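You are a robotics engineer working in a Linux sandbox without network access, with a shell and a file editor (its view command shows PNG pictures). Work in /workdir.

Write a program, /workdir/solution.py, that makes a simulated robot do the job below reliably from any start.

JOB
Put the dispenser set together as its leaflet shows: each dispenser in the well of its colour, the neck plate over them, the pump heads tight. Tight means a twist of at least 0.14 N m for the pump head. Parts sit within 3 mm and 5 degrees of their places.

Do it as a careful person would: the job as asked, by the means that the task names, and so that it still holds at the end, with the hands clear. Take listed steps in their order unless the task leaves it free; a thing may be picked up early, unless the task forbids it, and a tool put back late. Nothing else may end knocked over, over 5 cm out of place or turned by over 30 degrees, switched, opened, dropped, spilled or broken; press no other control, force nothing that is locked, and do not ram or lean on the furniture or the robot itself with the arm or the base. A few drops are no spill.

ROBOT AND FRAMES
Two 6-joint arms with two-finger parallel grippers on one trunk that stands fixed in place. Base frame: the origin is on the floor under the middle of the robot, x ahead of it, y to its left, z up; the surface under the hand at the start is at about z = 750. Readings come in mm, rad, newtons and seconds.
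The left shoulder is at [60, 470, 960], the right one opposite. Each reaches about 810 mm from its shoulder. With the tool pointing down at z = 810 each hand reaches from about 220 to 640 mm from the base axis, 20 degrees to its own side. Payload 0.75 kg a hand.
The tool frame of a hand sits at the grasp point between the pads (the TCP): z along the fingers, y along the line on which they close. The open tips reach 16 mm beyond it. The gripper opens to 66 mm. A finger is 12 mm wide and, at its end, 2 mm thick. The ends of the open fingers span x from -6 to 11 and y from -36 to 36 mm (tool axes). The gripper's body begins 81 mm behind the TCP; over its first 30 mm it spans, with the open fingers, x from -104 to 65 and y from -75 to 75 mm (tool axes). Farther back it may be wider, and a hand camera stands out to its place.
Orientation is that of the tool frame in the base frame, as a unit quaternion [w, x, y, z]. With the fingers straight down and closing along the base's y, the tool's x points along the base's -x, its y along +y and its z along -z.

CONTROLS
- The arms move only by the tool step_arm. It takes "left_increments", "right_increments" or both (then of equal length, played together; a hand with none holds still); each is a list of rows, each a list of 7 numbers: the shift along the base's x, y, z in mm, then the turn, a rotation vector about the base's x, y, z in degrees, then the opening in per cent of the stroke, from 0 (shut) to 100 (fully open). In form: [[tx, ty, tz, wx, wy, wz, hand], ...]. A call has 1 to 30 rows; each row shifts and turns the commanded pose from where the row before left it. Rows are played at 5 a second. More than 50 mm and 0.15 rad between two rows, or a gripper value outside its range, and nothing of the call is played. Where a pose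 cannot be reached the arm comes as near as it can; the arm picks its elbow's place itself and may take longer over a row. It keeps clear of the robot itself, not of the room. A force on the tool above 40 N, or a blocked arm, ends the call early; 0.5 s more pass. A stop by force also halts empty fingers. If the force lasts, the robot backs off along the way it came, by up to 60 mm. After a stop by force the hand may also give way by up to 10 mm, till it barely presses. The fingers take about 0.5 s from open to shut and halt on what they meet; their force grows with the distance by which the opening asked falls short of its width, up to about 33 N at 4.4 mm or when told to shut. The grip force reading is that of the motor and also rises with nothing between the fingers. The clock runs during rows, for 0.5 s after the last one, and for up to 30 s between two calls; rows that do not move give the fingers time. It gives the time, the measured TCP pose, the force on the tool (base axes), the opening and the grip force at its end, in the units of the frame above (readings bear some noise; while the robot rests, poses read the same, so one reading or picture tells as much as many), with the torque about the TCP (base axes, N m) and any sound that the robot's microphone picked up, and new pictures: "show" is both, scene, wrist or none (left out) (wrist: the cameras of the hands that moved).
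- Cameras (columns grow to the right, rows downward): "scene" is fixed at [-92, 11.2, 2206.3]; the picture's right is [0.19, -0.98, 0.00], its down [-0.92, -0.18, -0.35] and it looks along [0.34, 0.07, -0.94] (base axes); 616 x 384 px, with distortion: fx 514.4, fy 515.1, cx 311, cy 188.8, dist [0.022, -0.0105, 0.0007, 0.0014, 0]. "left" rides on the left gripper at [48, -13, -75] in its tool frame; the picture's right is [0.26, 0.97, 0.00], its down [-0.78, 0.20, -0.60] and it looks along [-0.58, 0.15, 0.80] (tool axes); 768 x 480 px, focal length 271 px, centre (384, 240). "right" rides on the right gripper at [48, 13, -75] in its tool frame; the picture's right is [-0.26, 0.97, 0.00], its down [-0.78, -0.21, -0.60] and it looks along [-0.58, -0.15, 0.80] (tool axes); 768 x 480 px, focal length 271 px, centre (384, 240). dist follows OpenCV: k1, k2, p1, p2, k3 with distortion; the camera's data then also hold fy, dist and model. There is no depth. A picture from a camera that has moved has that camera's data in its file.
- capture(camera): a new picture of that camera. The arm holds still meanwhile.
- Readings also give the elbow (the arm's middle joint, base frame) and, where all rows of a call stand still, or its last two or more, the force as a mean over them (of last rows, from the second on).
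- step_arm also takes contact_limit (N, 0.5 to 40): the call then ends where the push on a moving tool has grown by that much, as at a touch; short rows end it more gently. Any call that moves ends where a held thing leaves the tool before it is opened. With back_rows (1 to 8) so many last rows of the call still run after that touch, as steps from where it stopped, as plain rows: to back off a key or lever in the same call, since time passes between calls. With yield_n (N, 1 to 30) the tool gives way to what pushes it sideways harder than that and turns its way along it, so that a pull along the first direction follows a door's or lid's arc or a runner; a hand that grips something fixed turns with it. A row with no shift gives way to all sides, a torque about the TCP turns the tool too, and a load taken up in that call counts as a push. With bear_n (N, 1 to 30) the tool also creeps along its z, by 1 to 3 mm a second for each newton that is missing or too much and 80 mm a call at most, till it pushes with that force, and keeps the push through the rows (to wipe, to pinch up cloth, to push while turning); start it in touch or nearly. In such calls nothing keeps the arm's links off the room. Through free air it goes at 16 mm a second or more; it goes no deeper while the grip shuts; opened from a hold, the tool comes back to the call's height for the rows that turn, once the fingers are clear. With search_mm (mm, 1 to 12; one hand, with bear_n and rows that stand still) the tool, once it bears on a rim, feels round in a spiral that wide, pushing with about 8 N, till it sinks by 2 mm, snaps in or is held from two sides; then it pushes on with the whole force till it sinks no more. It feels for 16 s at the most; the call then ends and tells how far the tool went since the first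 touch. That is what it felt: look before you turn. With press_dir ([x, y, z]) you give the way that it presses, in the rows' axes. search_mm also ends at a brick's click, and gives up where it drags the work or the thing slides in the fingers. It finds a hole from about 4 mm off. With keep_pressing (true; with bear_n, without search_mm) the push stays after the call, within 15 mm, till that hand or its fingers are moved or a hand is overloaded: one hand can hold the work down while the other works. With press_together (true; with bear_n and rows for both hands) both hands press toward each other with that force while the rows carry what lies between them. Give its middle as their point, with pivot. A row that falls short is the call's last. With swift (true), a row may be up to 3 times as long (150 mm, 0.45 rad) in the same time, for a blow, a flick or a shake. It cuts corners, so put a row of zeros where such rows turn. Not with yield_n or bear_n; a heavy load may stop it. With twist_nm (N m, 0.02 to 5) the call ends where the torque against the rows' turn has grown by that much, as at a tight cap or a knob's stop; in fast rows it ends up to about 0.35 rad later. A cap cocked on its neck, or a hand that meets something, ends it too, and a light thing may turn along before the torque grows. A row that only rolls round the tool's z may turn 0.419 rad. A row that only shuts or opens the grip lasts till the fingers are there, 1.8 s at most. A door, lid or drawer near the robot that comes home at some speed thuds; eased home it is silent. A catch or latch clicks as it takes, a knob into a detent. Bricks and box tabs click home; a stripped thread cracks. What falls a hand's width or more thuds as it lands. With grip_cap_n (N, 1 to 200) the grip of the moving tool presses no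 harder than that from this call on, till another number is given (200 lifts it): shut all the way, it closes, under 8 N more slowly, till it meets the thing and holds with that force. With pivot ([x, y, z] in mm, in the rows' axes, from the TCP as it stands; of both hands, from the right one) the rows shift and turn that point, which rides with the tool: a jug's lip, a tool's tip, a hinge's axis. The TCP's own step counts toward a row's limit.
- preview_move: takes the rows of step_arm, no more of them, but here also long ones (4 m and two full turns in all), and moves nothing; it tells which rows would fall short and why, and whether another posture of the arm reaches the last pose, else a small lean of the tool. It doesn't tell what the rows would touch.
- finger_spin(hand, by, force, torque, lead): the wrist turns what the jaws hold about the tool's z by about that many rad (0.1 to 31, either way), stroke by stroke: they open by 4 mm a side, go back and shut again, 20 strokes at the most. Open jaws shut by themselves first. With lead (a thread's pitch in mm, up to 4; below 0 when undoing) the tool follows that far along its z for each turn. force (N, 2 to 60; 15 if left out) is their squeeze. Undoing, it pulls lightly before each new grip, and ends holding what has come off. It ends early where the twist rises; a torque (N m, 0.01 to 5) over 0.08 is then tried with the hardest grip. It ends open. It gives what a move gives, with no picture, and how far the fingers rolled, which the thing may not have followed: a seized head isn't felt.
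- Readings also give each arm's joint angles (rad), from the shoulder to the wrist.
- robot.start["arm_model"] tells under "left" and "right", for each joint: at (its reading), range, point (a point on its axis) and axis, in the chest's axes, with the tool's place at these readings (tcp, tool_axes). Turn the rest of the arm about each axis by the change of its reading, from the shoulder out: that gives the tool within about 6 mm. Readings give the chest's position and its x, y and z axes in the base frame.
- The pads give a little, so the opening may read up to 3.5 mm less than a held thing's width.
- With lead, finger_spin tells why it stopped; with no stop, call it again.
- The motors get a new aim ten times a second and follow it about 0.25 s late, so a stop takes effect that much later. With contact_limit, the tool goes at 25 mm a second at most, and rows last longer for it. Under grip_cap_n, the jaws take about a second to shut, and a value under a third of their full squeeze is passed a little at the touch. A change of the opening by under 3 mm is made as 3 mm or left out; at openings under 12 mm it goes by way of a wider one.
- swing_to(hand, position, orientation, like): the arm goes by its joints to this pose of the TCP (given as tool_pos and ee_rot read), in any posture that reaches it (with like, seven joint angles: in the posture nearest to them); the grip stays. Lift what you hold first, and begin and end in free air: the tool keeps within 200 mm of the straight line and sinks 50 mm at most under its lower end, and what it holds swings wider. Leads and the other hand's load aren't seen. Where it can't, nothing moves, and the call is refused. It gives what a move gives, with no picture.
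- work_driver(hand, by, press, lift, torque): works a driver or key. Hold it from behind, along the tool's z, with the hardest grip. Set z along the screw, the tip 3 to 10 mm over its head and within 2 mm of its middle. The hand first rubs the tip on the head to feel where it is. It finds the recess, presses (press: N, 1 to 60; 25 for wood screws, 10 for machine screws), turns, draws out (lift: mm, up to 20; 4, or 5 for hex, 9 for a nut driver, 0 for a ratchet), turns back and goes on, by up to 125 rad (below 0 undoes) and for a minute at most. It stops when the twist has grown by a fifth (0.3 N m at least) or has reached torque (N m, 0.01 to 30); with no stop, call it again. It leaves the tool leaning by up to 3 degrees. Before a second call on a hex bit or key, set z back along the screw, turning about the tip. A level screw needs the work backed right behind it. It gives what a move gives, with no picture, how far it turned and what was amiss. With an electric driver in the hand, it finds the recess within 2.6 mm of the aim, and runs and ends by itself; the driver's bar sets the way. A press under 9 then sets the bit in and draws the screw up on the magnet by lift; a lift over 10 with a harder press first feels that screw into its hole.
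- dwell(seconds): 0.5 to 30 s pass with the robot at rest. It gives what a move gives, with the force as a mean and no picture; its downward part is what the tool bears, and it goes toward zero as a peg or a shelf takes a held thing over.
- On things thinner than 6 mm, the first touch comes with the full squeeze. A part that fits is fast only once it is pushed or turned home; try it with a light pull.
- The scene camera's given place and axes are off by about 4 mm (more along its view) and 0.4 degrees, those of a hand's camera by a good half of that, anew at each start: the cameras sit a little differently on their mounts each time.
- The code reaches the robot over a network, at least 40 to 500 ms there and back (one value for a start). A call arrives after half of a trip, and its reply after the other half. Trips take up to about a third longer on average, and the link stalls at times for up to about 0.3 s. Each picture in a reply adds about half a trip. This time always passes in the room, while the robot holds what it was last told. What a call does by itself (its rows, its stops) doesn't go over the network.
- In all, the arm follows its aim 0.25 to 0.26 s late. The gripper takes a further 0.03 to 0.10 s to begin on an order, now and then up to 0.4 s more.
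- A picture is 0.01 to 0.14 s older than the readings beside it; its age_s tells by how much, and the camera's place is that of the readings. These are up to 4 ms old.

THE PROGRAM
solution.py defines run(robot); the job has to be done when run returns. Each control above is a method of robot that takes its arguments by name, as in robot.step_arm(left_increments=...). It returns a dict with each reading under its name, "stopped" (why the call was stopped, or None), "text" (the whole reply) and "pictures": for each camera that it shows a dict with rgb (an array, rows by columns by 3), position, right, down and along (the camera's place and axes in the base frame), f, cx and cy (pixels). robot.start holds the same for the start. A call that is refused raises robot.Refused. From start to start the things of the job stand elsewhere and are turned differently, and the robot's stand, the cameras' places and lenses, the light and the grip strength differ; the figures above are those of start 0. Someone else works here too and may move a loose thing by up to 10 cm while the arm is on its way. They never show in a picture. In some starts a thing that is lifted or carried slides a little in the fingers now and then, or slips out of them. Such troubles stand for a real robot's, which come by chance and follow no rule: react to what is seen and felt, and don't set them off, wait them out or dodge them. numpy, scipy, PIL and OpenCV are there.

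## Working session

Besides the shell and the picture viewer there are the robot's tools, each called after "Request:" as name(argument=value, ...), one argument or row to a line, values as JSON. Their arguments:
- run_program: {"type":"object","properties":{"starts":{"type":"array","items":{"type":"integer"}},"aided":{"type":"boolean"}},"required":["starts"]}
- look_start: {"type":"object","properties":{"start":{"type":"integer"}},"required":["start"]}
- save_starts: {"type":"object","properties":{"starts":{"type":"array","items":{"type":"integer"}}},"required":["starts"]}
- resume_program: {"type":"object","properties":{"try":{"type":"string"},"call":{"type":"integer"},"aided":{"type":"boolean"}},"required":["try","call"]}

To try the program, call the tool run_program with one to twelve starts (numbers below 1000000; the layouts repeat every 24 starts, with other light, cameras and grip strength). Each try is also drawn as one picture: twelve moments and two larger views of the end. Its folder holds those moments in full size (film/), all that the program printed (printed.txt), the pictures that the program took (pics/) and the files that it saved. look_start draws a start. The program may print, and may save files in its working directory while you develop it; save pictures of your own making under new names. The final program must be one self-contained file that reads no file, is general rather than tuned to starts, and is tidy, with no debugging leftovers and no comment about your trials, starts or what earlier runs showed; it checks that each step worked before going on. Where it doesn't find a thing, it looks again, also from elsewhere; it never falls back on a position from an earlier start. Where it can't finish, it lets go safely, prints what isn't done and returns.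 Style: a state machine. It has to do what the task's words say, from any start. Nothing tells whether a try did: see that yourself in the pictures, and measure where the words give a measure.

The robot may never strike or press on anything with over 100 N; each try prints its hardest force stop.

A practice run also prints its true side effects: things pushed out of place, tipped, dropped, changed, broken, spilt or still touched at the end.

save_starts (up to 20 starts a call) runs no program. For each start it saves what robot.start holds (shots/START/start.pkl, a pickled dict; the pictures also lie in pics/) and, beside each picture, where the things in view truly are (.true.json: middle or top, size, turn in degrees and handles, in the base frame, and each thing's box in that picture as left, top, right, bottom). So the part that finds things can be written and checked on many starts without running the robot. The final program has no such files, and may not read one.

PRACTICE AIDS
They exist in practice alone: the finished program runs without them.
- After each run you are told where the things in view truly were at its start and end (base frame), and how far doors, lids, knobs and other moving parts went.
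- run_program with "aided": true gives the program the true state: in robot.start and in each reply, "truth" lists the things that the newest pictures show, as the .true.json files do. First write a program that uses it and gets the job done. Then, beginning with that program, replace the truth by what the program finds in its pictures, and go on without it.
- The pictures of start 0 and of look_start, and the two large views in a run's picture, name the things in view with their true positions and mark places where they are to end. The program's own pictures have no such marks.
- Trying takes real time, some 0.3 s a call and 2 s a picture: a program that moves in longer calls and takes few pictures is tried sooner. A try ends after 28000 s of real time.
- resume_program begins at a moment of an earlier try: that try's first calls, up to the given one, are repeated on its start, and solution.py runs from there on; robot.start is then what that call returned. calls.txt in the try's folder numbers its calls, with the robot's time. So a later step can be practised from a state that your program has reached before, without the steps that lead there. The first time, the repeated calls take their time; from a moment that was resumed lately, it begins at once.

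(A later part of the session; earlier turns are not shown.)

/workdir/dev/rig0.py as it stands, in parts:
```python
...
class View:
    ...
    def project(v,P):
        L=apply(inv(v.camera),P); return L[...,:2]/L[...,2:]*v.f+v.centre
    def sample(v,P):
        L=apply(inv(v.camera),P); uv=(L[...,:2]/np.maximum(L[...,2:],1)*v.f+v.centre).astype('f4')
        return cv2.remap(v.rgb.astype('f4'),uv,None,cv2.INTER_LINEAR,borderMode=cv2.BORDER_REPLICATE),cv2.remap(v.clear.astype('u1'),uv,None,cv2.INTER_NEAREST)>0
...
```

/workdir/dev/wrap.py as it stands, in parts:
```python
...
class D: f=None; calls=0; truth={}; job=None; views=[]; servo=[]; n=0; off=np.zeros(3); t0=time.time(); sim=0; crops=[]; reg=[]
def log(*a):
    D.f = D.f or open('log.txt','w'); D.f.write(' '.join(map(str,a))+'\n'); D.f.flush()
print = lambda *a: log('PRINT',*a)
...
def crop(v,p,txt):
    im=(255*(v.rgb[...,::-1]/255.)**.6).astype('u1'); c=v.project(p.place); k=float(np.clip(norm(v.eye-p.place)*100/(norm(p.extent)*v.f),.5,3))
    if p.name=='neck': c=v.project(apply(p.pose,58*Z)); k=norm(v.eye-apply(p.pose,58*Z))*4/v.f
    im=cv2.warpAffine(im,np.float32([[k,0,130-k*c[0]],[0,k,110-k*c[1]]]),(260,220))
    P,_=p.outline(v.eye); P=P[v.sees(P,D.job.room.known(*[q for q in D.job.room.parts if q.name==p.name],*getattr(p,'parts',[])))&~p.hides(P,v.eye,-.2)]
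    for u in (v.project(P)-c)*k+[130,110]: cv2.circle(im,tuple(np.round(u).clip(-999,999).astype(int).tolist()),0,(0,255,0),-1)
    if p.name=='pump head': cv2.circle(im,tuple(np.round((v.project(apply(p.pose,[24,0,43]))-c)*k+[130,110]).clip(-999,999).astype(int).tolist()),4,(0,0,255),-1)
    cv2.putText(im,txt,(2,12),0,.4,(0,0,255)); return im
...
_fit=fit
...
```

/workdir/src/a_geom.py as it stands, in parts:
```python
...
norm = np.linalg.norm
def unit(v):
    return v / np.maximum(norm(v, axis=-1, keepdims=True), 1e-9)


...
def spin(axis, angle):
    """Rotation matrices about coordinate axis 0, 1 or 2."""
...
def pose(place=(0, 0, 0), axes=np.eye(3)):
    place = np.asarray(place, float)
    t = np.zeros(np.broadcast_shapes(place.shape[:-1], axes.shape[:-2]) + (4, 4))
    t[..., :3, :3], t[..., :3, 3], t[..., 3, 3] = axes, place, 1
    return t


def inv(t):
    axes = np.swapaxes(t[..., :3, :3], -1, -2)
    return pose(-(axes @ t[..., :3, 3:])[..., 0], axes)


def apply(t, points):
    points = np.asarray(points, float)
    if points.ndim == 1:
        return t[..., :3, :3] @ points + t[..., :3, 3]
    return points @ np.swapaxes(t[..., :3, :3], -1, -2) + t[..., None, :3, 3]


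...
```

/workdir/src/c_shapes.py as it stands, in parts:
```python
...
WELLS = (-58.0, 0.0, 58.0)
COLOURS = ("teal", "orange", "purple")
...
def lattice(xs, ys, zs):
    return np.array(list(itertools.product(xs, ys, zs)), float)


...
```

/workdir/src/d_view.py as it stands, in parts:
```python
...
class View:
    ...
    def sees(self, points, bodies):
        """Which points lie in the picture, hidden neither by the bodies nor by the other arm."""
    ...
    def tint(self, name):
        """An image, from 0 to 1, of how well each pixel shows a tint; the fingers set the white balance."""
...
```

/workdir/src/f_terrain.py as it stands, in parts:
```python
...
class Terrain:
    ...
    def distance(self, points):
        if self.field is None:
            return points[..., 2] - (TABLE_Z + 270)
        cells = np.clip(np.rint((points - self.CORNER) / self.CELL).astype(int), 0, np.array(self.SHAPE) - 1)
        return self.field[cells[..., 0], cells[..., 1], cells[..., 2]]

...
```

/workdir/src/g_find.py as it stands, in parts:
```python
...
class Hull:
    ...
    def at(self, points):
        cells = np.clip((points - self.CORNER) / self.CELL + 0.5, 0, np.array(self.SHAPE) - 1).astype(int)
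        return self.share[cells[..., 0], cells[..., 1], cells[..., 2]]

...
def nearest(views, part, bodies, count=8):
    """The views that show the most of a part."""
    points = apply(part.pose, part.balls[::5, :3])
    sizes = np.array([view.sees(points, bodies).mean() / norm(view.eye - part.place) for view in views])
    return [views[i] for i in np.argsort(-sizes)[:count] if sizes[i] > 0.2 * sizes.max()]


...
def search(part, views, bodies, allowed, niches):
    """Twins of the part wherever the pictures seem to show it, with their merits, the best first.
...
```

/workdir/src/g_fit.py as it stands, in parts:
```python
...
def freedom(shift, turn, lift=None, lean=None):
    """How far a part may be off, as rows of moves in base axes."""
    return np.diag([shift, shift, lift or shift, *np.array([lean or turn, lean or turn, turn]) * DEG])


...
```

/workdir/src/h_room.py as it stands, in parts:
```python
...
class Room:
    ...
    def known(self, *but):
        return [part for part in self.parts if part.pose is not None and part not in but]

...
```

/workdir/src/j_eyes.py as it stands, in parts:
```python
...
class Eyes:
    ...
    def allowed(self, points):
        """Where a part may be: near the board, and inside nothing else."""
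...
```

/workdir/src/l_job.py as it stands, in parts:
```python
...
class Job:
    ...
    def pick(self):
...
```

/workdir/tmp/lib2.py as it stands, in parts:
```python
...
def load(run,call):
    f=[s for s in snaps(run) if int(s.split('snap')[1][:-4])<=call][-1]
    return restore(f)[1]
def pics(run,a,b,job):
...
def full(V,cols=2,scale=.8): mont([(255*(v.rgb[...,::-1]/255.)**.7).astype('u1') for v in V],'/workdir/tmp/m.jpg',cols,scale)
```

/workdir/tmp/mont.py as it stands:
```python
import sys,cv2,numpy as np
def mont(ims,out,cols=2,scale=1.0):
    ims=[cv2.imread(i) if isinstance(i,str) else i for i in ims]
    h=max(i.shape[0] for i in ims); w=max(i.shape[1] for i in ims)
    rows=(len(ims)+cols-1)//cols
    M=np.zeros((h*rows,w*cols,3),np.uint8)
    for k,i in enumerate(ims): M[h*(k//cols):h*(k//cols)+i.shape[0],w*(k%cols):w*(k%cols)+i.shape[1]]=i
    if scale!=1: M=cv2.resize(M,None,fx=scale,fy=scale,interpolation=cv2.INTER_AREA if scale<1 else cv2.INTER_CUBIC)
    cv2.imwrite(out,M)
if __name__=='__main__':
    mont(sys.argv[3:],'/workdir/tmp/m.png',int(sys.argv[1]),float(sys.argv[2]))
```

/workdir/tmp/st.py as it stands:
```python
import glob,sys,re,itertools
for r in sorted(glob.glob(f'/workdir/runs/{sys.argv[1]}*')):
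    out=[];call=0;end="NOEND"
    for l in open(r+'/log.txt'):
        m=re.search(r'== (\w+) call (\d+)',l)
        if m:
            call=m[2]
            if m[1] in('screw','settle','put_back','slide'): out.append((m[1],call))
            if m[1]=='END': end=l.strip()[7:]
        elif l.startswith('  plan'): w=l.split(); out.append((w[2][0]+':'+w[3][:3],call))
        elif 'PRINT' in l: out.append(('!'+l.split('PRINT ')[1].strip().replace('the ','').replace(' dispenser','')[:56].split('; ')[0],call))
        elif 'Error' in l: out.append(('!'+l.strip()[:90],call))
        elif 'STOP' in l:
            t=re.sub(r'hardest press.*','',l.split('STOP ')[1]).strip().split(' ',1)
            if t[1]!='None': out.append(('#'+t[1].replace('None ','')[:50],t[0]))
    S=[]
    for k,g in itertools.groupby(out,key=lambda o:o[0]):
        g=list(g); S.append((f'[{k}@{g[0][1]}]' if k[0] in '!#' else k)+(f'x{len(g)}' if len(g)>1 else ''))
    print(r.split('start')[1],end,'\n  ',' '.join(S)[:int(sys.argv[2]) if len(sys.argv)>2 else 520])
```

View /workdir/runs/034_start151/film.png

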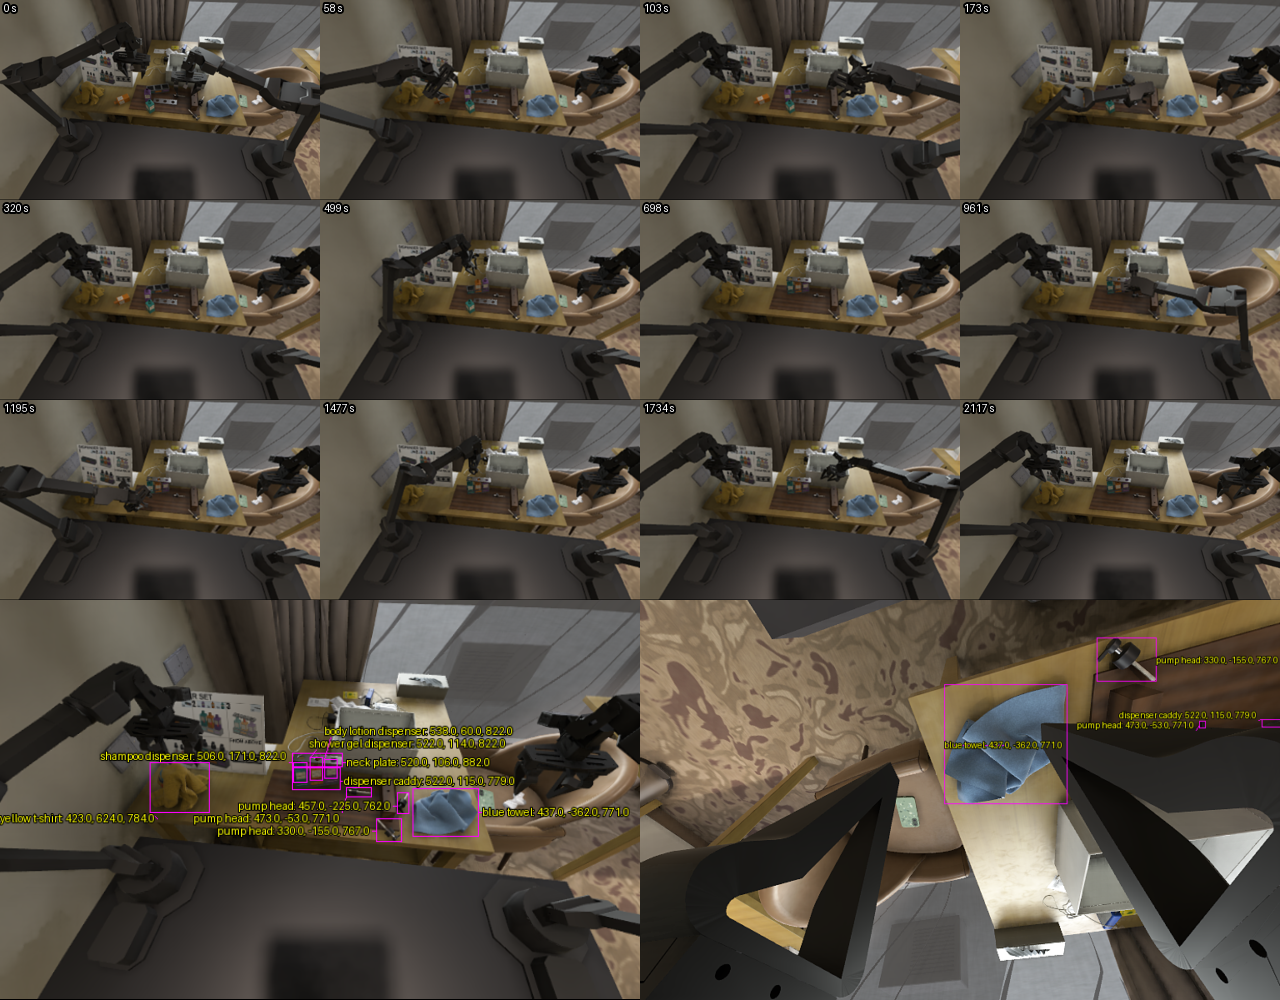

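```bash
cd /workdir && cat src/g_find.py && cat src/f_terrain.py
```

```text
# ----------------------------------------------------------- finding parts

SURE = 0.78  # the merit from which a find counts


class Hull:
    """For each point over the table, the share of the pictures that show a tint there."""

    CORNER, CELL, SHAPE = np.array([160.0, -500.0, TABLE_Z]), 4.0, (156, 270, 48)

    def __init__(self, views, tint, bodies):
        total, count = np.zeros((2, *self.SHAPE[::-1]), np.float32)
        for view in views:
            cover = np.where(view.clear > 0, 0, 1e4).astype(np.float32)
            skins = [apply(body.pose, skin(solid, 30)[:, :3]) for body in bodies for solid in body.solids]
            for points in sorted(skins, key=lambda p: p[:, 2].max()):
                if points[:, 2].max() > TABLE_Z + 22:
                    shadow = cv2.convexHull(view.project(points).astype(np.int32))
                    cv2.fillConvexPoly(cover, shadow, points[:, 2].max())
            image = np.dstack([view.tint(tint), np.where(view.clear > 0, 1e4 - cover, 0)])
            lens = np.array([[view.f, 0, view.centre[0]], [0, view.f, view.centre[1]], [0, 0, 1]])
            for level in range(self.SHAPE[2]):
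                corner = self.CORNER + self.CELL * level * Z
                plane = lens @ view.camera[:3, :3].T @ np.c_[self.CELL * X, self.CELL * Y, corner - view.eye]
                flat = cv2.warpPerspective(image, plane, self.SHAPE[:2], flags=cv2.WARP_INVERSE_MAP)
                seen = 1e4 - flat[..., 1] < corner[2]
                total[level] += seen * flat[..., 0]
                count[level] += seen
        self.share = np.pad((total / (count + 1)).T[1:-1, 1:-1, 1:-1], 1)

    def at(self, points):
        cells = np.clip((points - self.CORNER) / self.CELL + 0.5, 0, np.array(self.SHAPE) - 1).astype(int)
        return self.share[cells[..., 0], cells[..., 1], cells[..., 2]]

    def draw(self, count, random, allowed, width):
        """Random points, mostly where the tint stands out from surroundings of the given width."""
        excess = self.share - 0.8 * ndimage.uniform_filter(self.share, (int(width / self.CELL),) * 2 + (1,))
        cells = np.nonzero(excess >= 0.4 * excess.max())
        points = self.CORNER + self.CELL * np.transpose(cells)
        odds = excess[cells].astype(float) ** 4 * allowed(points) + 1e-12
        return random.choice(points, count, p=odds / odds.sum())


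def guesses(part, hulls, allowed, random):
    """Poses of a resting part at which its marks match the pictures, the best first."""
    def score(poses):
        lowest = (poses[..., 2, :3] @ part.corners[::3].T).min(-1) + poses[..., 2, 3] - TABLE_Z
        lean = np.arccos(abs(poses[..., 2, :3]).max(-1).clip(0, 1)) * (not isinstance(part, Pump))
        return likeness(part, hulls, poses) - 0.01 * abs(lowest - lowest.clip(-2, 12)).clip(0, 15) - 0.3 * lean

    count, (tint, _, points) = 30000, part.marks[0]
    turn, roll, odd = random.uniform(-np.pi, np.pi, (3, count))
    tip = np.choose(np.arange(count) % 4, [0, np.pi / 2, np.pi / 2, odd] if part.extent[2] > part.extent[0]
                    else [0, 0, 0, odd / 6])
    level = np.array([0, 0, 1]) if isinstance(part, Board) else np.ones(3)
    axes = spin(2, turn) @ spin(1, tip * level[0]) @ spin(2, roll * (not isinstance(part, Bottle)))
    places = hulls[tint].draw(count, random, allowed, 5 * np.median(part.extent))
    poses = pose(places, axes) @ pose(-random.choice(points[:, :3], count))
    if isinstance(part, Board):
        poses[:, 2, 3] = TABLE_Z + 8
    poses = distinct(poses[np.argsort(-score(poses))[:6000]], 15, 25 * DEG, 100)
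    for scale in np.geomspace(1, 0.15, 12):
        steps = random.normal(size=(len(poses), 24, 6)) * random.uniform(0, scale, (len(poses), 24, 6))
        steps[:, 0] = 0
        radii = np.sqrt(np.sum(part.extent ** 2) - part.extent ** 2)
        turns = rot((steps[..., 3:] * level * 16 / radii).reshape(-1, 3)).reshape(-1, 24, 3, 3)
        tries = poses[:, None] @ pose(steps[..., :3] * (part.extent / 2.5).clip(8, 30) * [1, 1, level[0]], turns)
        poses = tries[np.arange(len(tries)), score(tries).argmax(1)]
    scores = score(poses) * allowed(poses[:, :3, 3])
    return distinct(poses[np.argsort(-scores)[:np.sum(scores > 0.22)]], 14, 30 * DEG, 12)


def likeness(part, hulls, poses):
    if len(poses) > 3000:
        return np.concatenate([likeness(part, hulls, half) for half in np.array_split(poses, 2)])
    return sum(weight * hulls[tint].at(apply(poses, points[:, :3])).mean(-1) for tint, weight, points in part.marks)


def shoves(part, views, bodies):
    """Poses at which the pictures seem to show a part that has been shoved over the table."""
    hulls = {tint: Hull(views, tint, bodies) for tint in {mark[0] for mark in part.marks}}
    steps = np.random.default_rng(0).uniform(-1, 1, (40000, 3)) * [120, 120, 45 * DEG]
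    poses = pose(part.place + steps * [1, 1, 0], spin(2, steps[:, 2]) @ part.pose[:3, :3])
    return distinct(poses[np.argsort(-likeness(part, hulls, poses))[:2000]], 6, np.pi, 20)


def distinct(poses, shift, turn, count):
    """The first poses that differ in place or in the way of their z and x."""
    kept = []
    while len(poses) and len(kept) < count:
        kept.append(poses[0])
        poses = poses[(norm(poses[:, :3, 3] - poses[0, :3, 3], axis=1) > shift)
                      | (angle(poses[:, :3, 2], poses[0, :3, 2]) > turn)]
    return np.array(kept)


def nearest(views, part, bodies, count=8):
    """The views that show the most of a part."""
    points = apply(part.pose, part.balls[::5, :3])
    sizes = np.array([view.sees(points, bodies).mean() / norm(view.eye - part.place) for view in views])
    return [views[i] for i in np.argsort(-sizes)[:count] if sizes[i] > 0.2 * sizes.max()]


def find_nozzle(pump, views, bodies):
    """Rolls a fitted pump head to where both flanks of its nozzle, which tends to hang low, lie on edges."""
    rolls = pump.pose @ pose(axes=spin(2, np.arange(0, 360, 2) * DEG))
    points = apply(rolls, lattice(np.arange(11, 23, 1.5), [0], [43]))
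    trunk = Body(pump.solids[:-1], pump.pose)
    total, count = np.zeros((2, len(rolls)))
    for view in views:
        along = rolls[:, None, :3, 0]
        across = unit(np.cross(along, points - view.eye))
        half = 2.4 * abs(across @ rolls[:, :3, 1:3]).sum(-1, keepdims=True)
        pixel = 1.5 * norm(view.eye - pump.place) / view.f
        flanks = np.array([points - half * across, points + half * across])
        sharp, rough = (norm(np.subtract(*[np.log(view.sample(flanks + step * way)[0] + 8) for step in (pixel, -pixel)]),
                             axis=-1) for way in (across, along))
        seen = view.sees(points.reshape(-1, 3), [trunk, *bodies]).reshape(points.shape[:2])
        total += (np.sqrt((sharp - 2 * rough).clip(0, 0.5)) * seen).sum(-1).min(0)
        count += seen.sum(1)
    pump.pose = rolls[np.argmax(ndimage.gaussian_filter1d(total / (count + 6), 1.5, mode="wrap") - 0.1 * rolls[:, 2, 0])]


def search(part, views, bodies, allowed, niches):
    """Twins of the part wherever the pictures seem to show it, with their merits, the best first.

    Niches are poses at which much of it would be hidden.
    """
    hulls = {tint: Hull(views, tint, bodies) for tint in {mark[0] for mark in part.marks}}

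    def appraise(guess, chosen, least=0.0):
        twin = part.at(guess)
        quality = fit(twin, chosen, bodies, freedom(4, 250 / max(part.extent)))
        if quality > 0.35:
            if isinstance(part, Pump):
                find_nozzle(twin, chosen, bodies)
            quality = fit(twin, chosen, bodies, freedom(3, 150 / max(part.extent)))
        twin.q, twin.s = quality, likeness(part, hulls, twin.pose)  # DEV
        return quality + 0.5 * max(likeness(part, hulls, twin.pose), least) - 0.3 * (quality < FAIR), twin

    finds = [appraise(niche, nearest(views, part.at(niche), bodies), 0.55) for niche in niches]
    for guess in guesses(part, hulls, allowed, np.random.default_rng(len(views))):
        chosen = nearest(views, part.at(guess), bodies)
        finds += [appraise(guess @ move, chosen) for move in part.ALIKE]
        if any(merit > 1.05 for merit, _ in finds) and not isinstance(part, Pump):
            break
    return sorted(finds, key=lambda find: -find[0])


# ----------------------------------------------------------------- terrain


class Terrain:
    """The table with whatever else stands on it, as a height map measured by stereo."""

    CORNER, CELL, SHAPE = np.array([100.0, -717.0, TABLE_Z]), 6.0, (140, 240, 64)

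    def __init__(self):
        self.field = None

    def distance(self, points):
        if self.field is None:
            return points[..., 2] - (TABLE_Z + 270)
        cells = np.clip(np.rint((points - self.CORNER) / self.CELL).astype(int), 0, np.array(self.SHAPE) - 1)
        return self.field[cells[..., 0], cells[..., 1], cells[..., 2]]

    @staticmethod
    def stereo(view, neighbours):
        """Points of the room where the view's texture matches both neighbours'."""
        def texture(v):
            grey = np.log(v.rgb.mean(2, np.float32) + 12)
            return cv2.GaussianBlur(grey, (0, 0), 1) - cv2.GaussianBlur(grey, (0, 0), 4)

        def window(image):
            return cv2.blur(image, (5, 5))

        pixels = np.indices(view.clear.shape, np.float32)[::-1, ::2, ::2].transpose(1, 2, 0)
        rays = np.dstack([(pixels - view.centre) / view.f, np.ones(pixels.shape[:2])]) @ view.camera[:3, :3].T
        rays /= np.maximum(-rays[..., 2:], 0.05)
        drops = 1 / np.linspace(1 / 1500, 1 / 110, 100)
        mine, matches = texture(view)[::2, ::2], np.ones((len(drops), *rays.shape[:2]), np.float32)
        energy = window(mine ** 2)
        for other in neighbours:
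            whole = texture(other) * other.clear
            origin, ways = (np.float32(v @ other.camera[:3, :3]) for v in (view.eye - other.eye, rays))
            for drop, match in zip(drops.tolist(), matches):
                local = origin + drop * ways
                there = local[..., :2] * (other.f / np.maximum(local[..., 2:], 3)) + np.float32(other.centre)
                theirs = cv2.remap(whole, there, None, cv2.INTER_LINEAR)
                likeness = window(mine * theirs) / np.sqrt((energy + 3e-5) * (window(theirs ** 2) + 3e-5))
                np.minimum(match, likeness, out=match)
        best = matches.argmax(0)
        rival = functools.reduce(np.maximum, (match * (abs(index - best) > 5) for index, match in enumerate(matches)))
        sure = (matches.max(0) > np.maximum(0.75, rival + 0.05)) & (view.clear[::2, ::2] > 0)
        sure = cv2.filterSpeckles(np.where(sure, best, -9).astype(np.int16), -9, 30, 1)[0] >= 0
        return (view.eye + rays * drops[best][..., None])[sure]

    def build(self, points, board, parts):
        """Maps, and gives, the measured points that belong neither to the known parts nor to the robot."""
        foreign = (abs(apply(inv(board.pose), points))[:, :2] > board.extent[:2] + 8).any(1)
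        foreign &= points[:, 2] > TABLE_Z + 18
        for body in [PLATFORM, *parts]:
            foreign &= body.distance(points) > 22
        edges = [corner + self.CELL * (np.arange(count + 1) - 0.5)
                 for corner, count in zip(self.CORNER, self.SHAPE)]
        counts = np.float32(np.histogramdd(points[foreign], edges)[0])
        overhead = np.cumsum(counts[..., ::-1], 2)[..., ::-1]
        solid = (overhead >= 2) & (ndimage.uniform_filter(overhead, (3, 3, 1)) >= 1.5)
        solid[:, :10] = solid[:, -10:] = True
        flat = np.float32([ndimage.distance_transform_edt(~layer) for layer in solid.transpose(2, 0, 1)])
        levels = np.arange(len(flat), dtype=np.float32)[:, None, None]
        self.field = self.CELL * np.sqrt(np.dstack([(flat ** 2 + (levels - level) ** 2).min(0) for level in levels]))
        return points[foreign]
```

```bash
cd /workdir && grep -v "glide\|STOP" runs/034_start159/log.txt | cut -c1-170 | awk '/== choose/{exit} {print}' | grep -v "fit refit" | head -60; ls runs/034_start159 | head -30
```

```text
== survey call 0 sim 0 real 0 cpu 0
PRINT SURVEY: a purple dispenser was not found
== recover call 114 sim 298.3 real 363 cpu 34
== look_again call 114 sim 298.3 real 363 cpu 34
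PRINT LOOK_AGAIN: a purple dispenser was not found
== recover call 164 sim 456.4 real 488 cpu 44
== look_again call 164 sim 456.4 real 488 cpu 44
PRINT LOOK_AGAIN: a purple dispenser was not found
== recover call 203 sim 588.0 real 601 cpu 58
== look_again call 203 sim 588.0 real 601 cpu 58
PRINT LOOK_AGAIN: a purple dispenser was not found
== recover call 250 sim 740.5 real 727 cpu 70
== look_again call 250 sim 740.5 real 727 cpu 70
PRINT LOOK_AGAIN: a purple dispenser was not found
== recover call 292 sim 878.4 real 842 cpu 81
== look_again call 292 sim 878.4 real 842 cpu 81
PRINT LOOK_AGAIN: a purple dispenser was not found
== recover call 330 sim 1001.5 real 939 cpu 90
== look_again call 330 sim 1001.5 real 939 cpu 90
PRINT LOOK_AGAIN: the caddy's labels could not be read
== recover call 379 sim 1159.6 real 1060 cpu 97
== look_again call 379 sim 1159.6 real 1060 cpu 97
  stock doubt 0.32 off [ 0.9 -2.4  0.6] (np.float64(0.0764577377149275), (0, 1, 2))
    work board [336.8  79.6 757.6] err[ 0.9  0.  -0.9] tilt 0.2/0 z785.0
    caddy [424.9  33.6 779.6] err[0. 0. 0.] tilt 0.6/0 z779.0
    teal dispenser [243.6 175.9 814.6] err[0.7 0.3 0. ] tilt 0.3/0 z814.0
    orange dispenser [295.8 268.2 814.3] err[ 1.9 -0.4 -0.3] tilt 0.2/0 z814.0
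    purple dispenser [480.  298.8 812.5] err[ 2.1 -1.8 -0.1] tilt 15.4/16 z812.0
    neck plate [272.3  21.5 762.6] err[-0.6  0.9  0. ] tilt 0.5/0 z762.0
    pump head [300.6 -84.6 774.1] err[-0.5  1.4  0.7] tilt 89.8/88 z770.0
    pump head [292.4  18.4 781.9] err[-1.6  0.2 -0.1] tilt 91.2/91 z777.0
    pump head [288.5  92.9 778.1] err[0.2 0.5 0.4] tilt 103.0/103 z779.0
calls.txt
film
film.png
fits0.jpg
fits1.jpg
fits10.jpg
fits11.jpg
fits12.jpg
fits13.jpg
fits14.jpg
fits15.jpg
fits16.jpg
fits17.jpg
fits18.jpg
fits19.jpg
fits2.jpg
fits20.jpg
fits21.jpg
fits22.jpg
fits23.jpg
fits24.jpg
fits25.jpg
fits26.jpg
fits27.jpg
fits3.jpg
fits4.jpg
fits5.jpg
fits6.jpg
fits7.jpg
fits8.jpg
```

```bash
cd /workdir && cat > tmp/p1.py <<'EOF'
exec(open('/workdir/tmp/lib2.py').read())
run='034_start159'
job=load(run,430)
V=pics(run,114,163,job); print(len(V))
b=job.room.bottles[2]
N=nearest(V,b,job.room.known(b),8)
ims=[]
for v in N:
    fingers = np.median(v.rgb[::8, ::8][v.clear[::8, ::8] == 0], 0)
    P=apply(b.pose,lattice((-15,0,15),(-15,0,15),(-45,-35,-25)))
    print(v.side,v.call,'fingers',fingers,'bottle',np.median(v.sample(P)[0],0),'tint',v.pick(v.tint('purple'),v.project(P)).mean().round(2),'q',round(_fit(b.at(b.pose),[v],job.room.known(b),freedom(2,2)),2))
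for v in N[:4]:
    ims+=[v.rgb[...,::-1],cv2.cvtColor(np.uint8(255*v.tint('purple')),cv2.COLOR_GRAY2BGR)]
mont(ims,'/workdir/tmp/m.jpg',4,.5)
EOF
python3 tmp/p1.py
```

```text
17
left 157 fingers [52. 52. 50.] bottle [145. 105. 148.] tint 1.0 q 0.76
left 159 fingers [41. 39. 35.] bottle [81. 57. 76.] tint 1.0 q 0.78
left 126 fingers [48. 44. 36.] bottle [90. 62. 93.] tint 1.0 q 0.71
left 162 fingers [53.  47.5 36. ] bottle [71. 49. 64.] tint 1.0 q 0.78
left 123 fingers [46. 47. 46.] bottle [123. 110.  91.] tint 1.0 q 0.85
left 116 fingers [43. 39. 32.] bottle [88. 60. 92.] tint 1.0 q 0.84
right 148 fingers [44. 45. 44.] bottle [ 96.  67. 106.] tint 1.0 q 0.8
```

View /workdir/tmp/m.jpg

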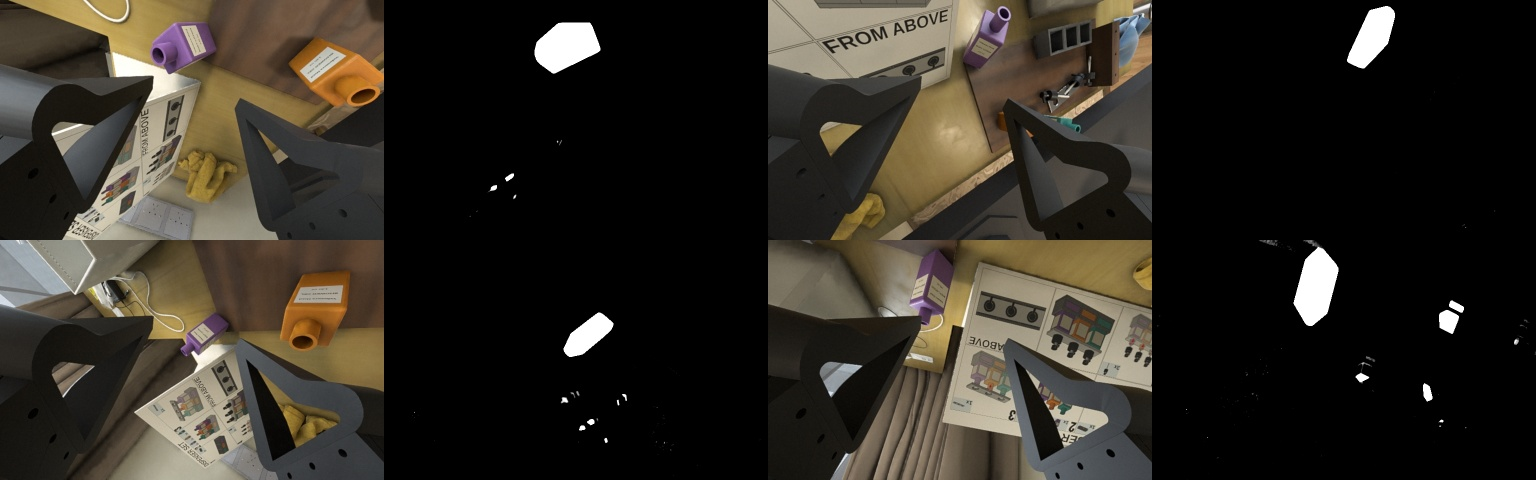

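```bash
cd /workdir && cat > tmp/p2.py <<'EOF'
exec(open('/workdir/tmp/lib2.py').read())
run='034_start159'
truth=load(run,430).room.bottles[2].pose
job=load(run,114); room=job.room
V=pics(run,114,150,job); print(len(V))
b=room.bottles[2]
P=apply(truth,b.marks[0][2]); print('allowed',job.eyes.allowed(P), job.eyes.allowed(truth[None,:3,3]))
print(room.terrain.distance(truth[None,:3,3]+25*Z), apply(inv(room.board.pose),truth[:3,3]))
F=search(b,V,room.known(),job.eyes.allowed,[]); print([(round(m,2),t.place) for m,t in F[:4]])
F=search(b,V,room.known(),lambda p:np.ones(len(p),bool),[]); print([(round(m,2),t.place) for m,t in F[:4]])
EOF
python3 tmp/p2.py; grep -h "stock doubt" runs/03[034]*/log.txt | sed 's/.*float64(\([0-9.]*\)).*/\1/' | sort -u | cut -c1-5 | tr '\n' ' '
```

```text
12
allowed [False False False  True  True False False  True  True  True False False  True  True  True  True] [False]
[0.] [-224.   135.8   55.2]
[(np.float64(1.09), array([479.9, 298.5, 812.6])), (np.float64(1.08), array([479.9, 298.5, 812.6])), (np.float64(0.75), array([473. , 298.9, 788.8])), (np.float64(0.16), array([469.9, 289.7, 801.6]))]
[(np.float64(1.09), array([479.9, 298.5, 812.6])), (np.float64(1.08), array([479.8, 298.4, 812.6])), (np.float64(0.37), array([483.6, 299. , 811.5])), (np.float64(0.2), array([474.4, 297.3, 782.5]))]
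0.068 0.076 0.219 0.252 0.612 0.657 0.705 0.707 0.715 0.720 0.721 0.731 0.738 0.759 0.777 0.787 0.813 0.821 0.832 0.839 0.839 0.840 0.855 0.862 0.871 0.874 0.877 0.895 0.900 0.904 0.906 0.913 0.916 0.920 0.934 0.944 0.944 0.951 
```

```bash
cd /workdir && cat > tmp/p3.py <<'EOF'
exec(open('/workdir/tmp/lib2.py').read())
run='034_start159'
job=load(run,430); room=job.room; caddy=room.caddy
labels = np.vstack([lattice(x + np.arange(-18, 19, 6), [-30.5], (-2, 10)) for x in WELLS])
np.set_printoptions(precision=2)
ims=[]
for a,b in ((330,379),(380,430)):
  V=pics(run,a,b,job); print(len(V))
  for where in [caddy.pose, caddy.pose @ pose(axes=spin(2, np.pi))]:
    points=apply(where,labels)
    for view in nearest(V, caddy, [], 20):
        c=unit(view.eye - caddy.place) @ where[:3, 1]
        if c < -0.1:
            seen = view.sees(points, room.known(caddy)).reshape(3, -1, 1)
            tints = view.pick(np.dstack([view.tint(colour) for colour in COLOURS]), view.project(points))
            T=(tints.reshape(3, -1, 3) * seen).sum(1)/14
            if where is caddy.pose or T.max()>.05: print(view.call,round(c,2),round(norm(view.eye-caddy.place)),seen.sum(1).ravel(),T.ravel())
            if where is caddy.pose: ims.append(crop(view,caddy,str(view.call)))
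    print()
mont(ims,'/workdir/tmp/m.jpg',6,1)
EOF
python3 tmp/p3.py
```

```text
18
376 -0.27 261 [14 14 14] [0.06 0.   0.   0.   0.   0.   0.   0.   0.02]
372 -0.21 305 [14 14 14] [0.   0.   0.   0.   0.   0.   0.   0.   0.13]
369 -0.16 262 [ 7 14 14] [0. 0. 0. 0. 0. 0. 0. 0. 0.]
378 -0.26 324 [14 14 14] [0.11 0.   0.   0.   0.   0.   0.   0.   0.15]
362 -0.29 374 [14 14 14] [0.14 0.   0.   0.   0.   0.   0.   0.   0.12]
345 -0.17 451 [11 14 14] [0. 0. 0. 0. 0. 0. 0. 0. 0.]


18
425 -0.32 278 [14 14 14] [0.5  0.   0.   0.   0.01 0.   0.   0.   0.12]
419 -0.34 262 [14 14 14] [0.06 0.   0.   0.   0.   0.   0.   0.   0.5 ]
427 -0.11 299 [14 14 14] [0. 0. 0. 0. 0. 0. 0. 0. 0.]
421 -0.16 289 [14 14 14] [0. 0. 0. 0. 0. 0. 0. 0. 0.]
390 -0.1 416 [ 0 10 14] [0. 0. 0. 0. 0. 0. 0. 0. 0.]
```

View /workdir/tmp/m.jpg

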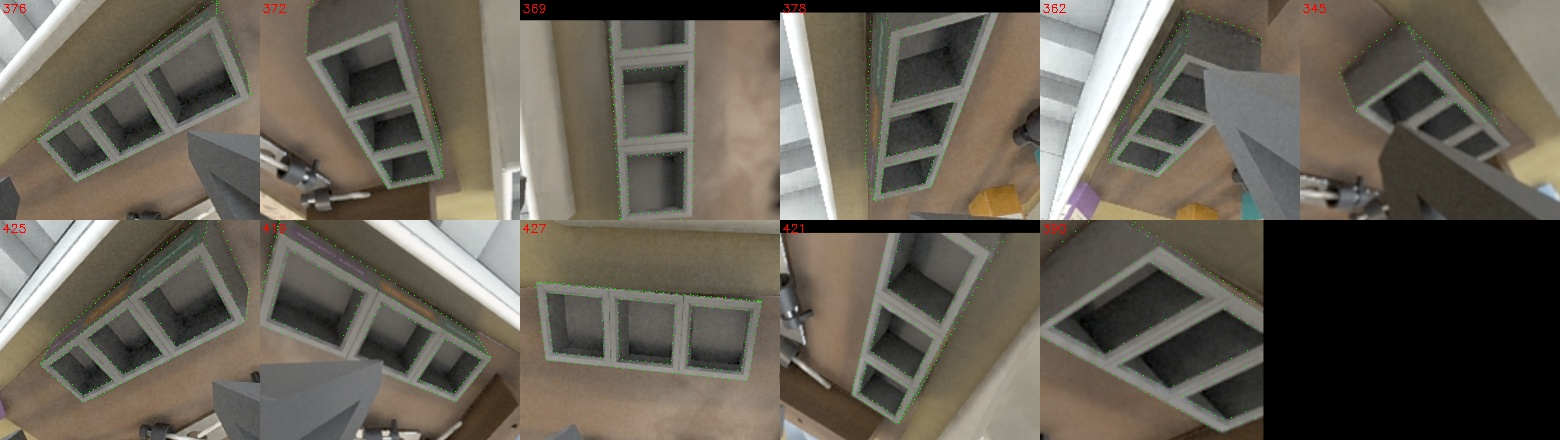

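```bash
cd /workdir && cat > tmp/p4.py <<'EOF'
exec(open('/workdir/tmp/lib2.py').read())
np.set_printoptions(precision=3)
labels = np.vstack([lattice(x + np.arange(-18, 19, 6), [-30], np.arange(-6, 15, 4)) for x in WELLS])
def readings(where,views,room):
    caddy=room.caddy
    points, total, count = apply(where, labels), np.zeros((3, 3)), np.full((3, 1), 0.03)
    for view in nearest(views, caddy, [], 20):
        facing = -unit(view.eye - caddy.place) @ where[:3, 1] - 0.15
        if facing > 0:
            seen = view.sees(points, room.known(caddy)).reshape(3, 7, -1, 1).all(2) * facing ** 2
            tints = view.pick(np.dstack([view.tint(colour) for colour in COLOURS]), view.project(points))
            total += (tints.reshape(3, 7, -1, 3).max(2) * seen).sum(1)
            count += seen.sum(1)
    return [(np.sort((total / count)[order, range(3)])[1:].prod(), order) for order in itertools.permutations(range(3))]
R=[('034_start159',330,379),('034_start159',380,430),('034_start159',114,150)]
for d in sorted(glob.glob('/workdir/runs/03[034]*')):
    R.append((d.split('/')[-1],0,None))
for run,a,b in R:
    c=[int(l.split()[3]) for l in open(f'/workdir/runs/{run}/log.txt') if l.startswith('== choose')][0]
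    name,job,D.off,_=pickle.load(open(f'/workdir/runs/{run}/snap{c}.pkl','rb')); room=job.room
    V=pics(run,a,min(b or c,a+150),job)
    A=readings(room.caddy.pose,V,room); B=readings(room.caddy.pose@pose(axes=spin(2,np.pi)),V,room)
    print(run,int(run.split('start')[1])%24,len(V),'true %.3f wrong %.4f other side %.4f'%(A[0][0],max(A[1:])[0],max(B)[0]))
EOF
time python3 tmp/p4.py
```

```text
034_start159 15 18 true 0.077 wrong 0.0000 other side 0.0000
034_start159 15 18 true 0.326 wrong 0.0000 other side 0.0000
034_start159 15 12 true 0.000 wrong 0.0000 other side 0.0000
030_start101 5 41 true 0.849 wrong 0.0000 other side 0.0000
030_start103 7 41 true 0.987 wrong 0.0259 other side 0.0000
030_start104 8 53 true 0.928 wrong 0.0082 other side 0.0000
030_start105 9 45 true 0.404 wrong 0.0000 other side 0.0000
030_start106 10 41 true 0.993 wrong 0.0174 other side 0.0000
030_start87 15 55 true 0.000 wrong 0.0000 other side 0.0000
030_start88 16 41 true 0.947 wrong 0.0000 other side 0.0000
030_start92 20 41 true 0.978 wrong 0.0000 other side 0.0000Traceback (most recent call last):
  File "/workdir/tmp/p4.py", line 21, in <module>
    V=pics(run,a,min(b or c,a+150),job)
  File "<string>", line 17, in pics
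FileNotFoundError: [Errno 2] No such file or directory: '/workdir/runs/030_start94/servo.pkl'

real	0m8.351s
user	0m8.050s
sys	0m0.303s
```

```bash
cd /workdir && sed -i "s/^    R.append/    if '94' not in d: R.append/; s/min(b or c,a+150)/min(b or c,a+200)/" tmp/p4.py && python3 tmp/p4.py | awk '{printf "%s/%s:%s,%s,%s  ", substr($1,10),$2,$5,$7,$10}'; python3 tmp/st.py 030_start87 400
```

```text
159/15:0.077,0.0000,0.0000  159/15:0.326,0.0000,0.0000  159/15:0.000,0.0000,0.0000  101/5:0.849,0.0000,0.0000  103/7:0.987,0.0259,0.0000  104/8:0.930,0.0080,0.0000  105/9:0.404,0.0000,0.0000  106/10:0.993,0.0174,0.0000  87/15:0.169,0.0000,0.0000  88/16:0.947,0.0000,0.0000  92/20:0.978,0.0000,0.0000  95/23:0.923,0.0000,0.0000  97/1:0.994,0.0000,0.0000  99/3:0.988,0.0000,0.0000  120/0:0.913,0.0000,0.0000  122/2:0.960,0.0000,0.0000  124/4:0.967,0.0000,0.0000  126/6:0.990,0.0000,0.0000  131/11:0.982,0.0001,0.0000  132/12:0.992,0.0000,0.0000  133/13:0.982,0.2468,0.0000  134/14:0.979,0.0001,0.0000  137/17:0.975,0.0000,0.0000  138/18:0.861,0.0000,0.0000  139/19:0.916,0.0000,0.0000  141/21:0.768,0.0000,0.0000  145/1:0.947,0.0074,0.0000  147/3:0.990,0.0000,0.0000  149/5:0.961,0.0000,0.0000  151/7:0.878,0.0670,0.0000  152/8:0.990,0.0000,0.0000  153/9:0.599,0.0000,0.0000  154/10:0.985,0.0000,0.0000  159/15:0.095,0.0000,0.0000  160/16:0.965,0.0000,0.0000  164/20:0.990,0.0000,0.0000  166/22:0.960,0.0000,0.0000  167/23:0.978,0.0000,0.0000  87 call 1424 sim 2304.9 real 3129 cpu 148 
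   [!SURVEY: a purple was not found@0] l:tea l:ora l:pur l:pumx3 l:nec l:pumx3 put_back l:pum l:cad slide l:pum screw l:pumx2 screw l:pum screw [!The set is put together.@1410]
```

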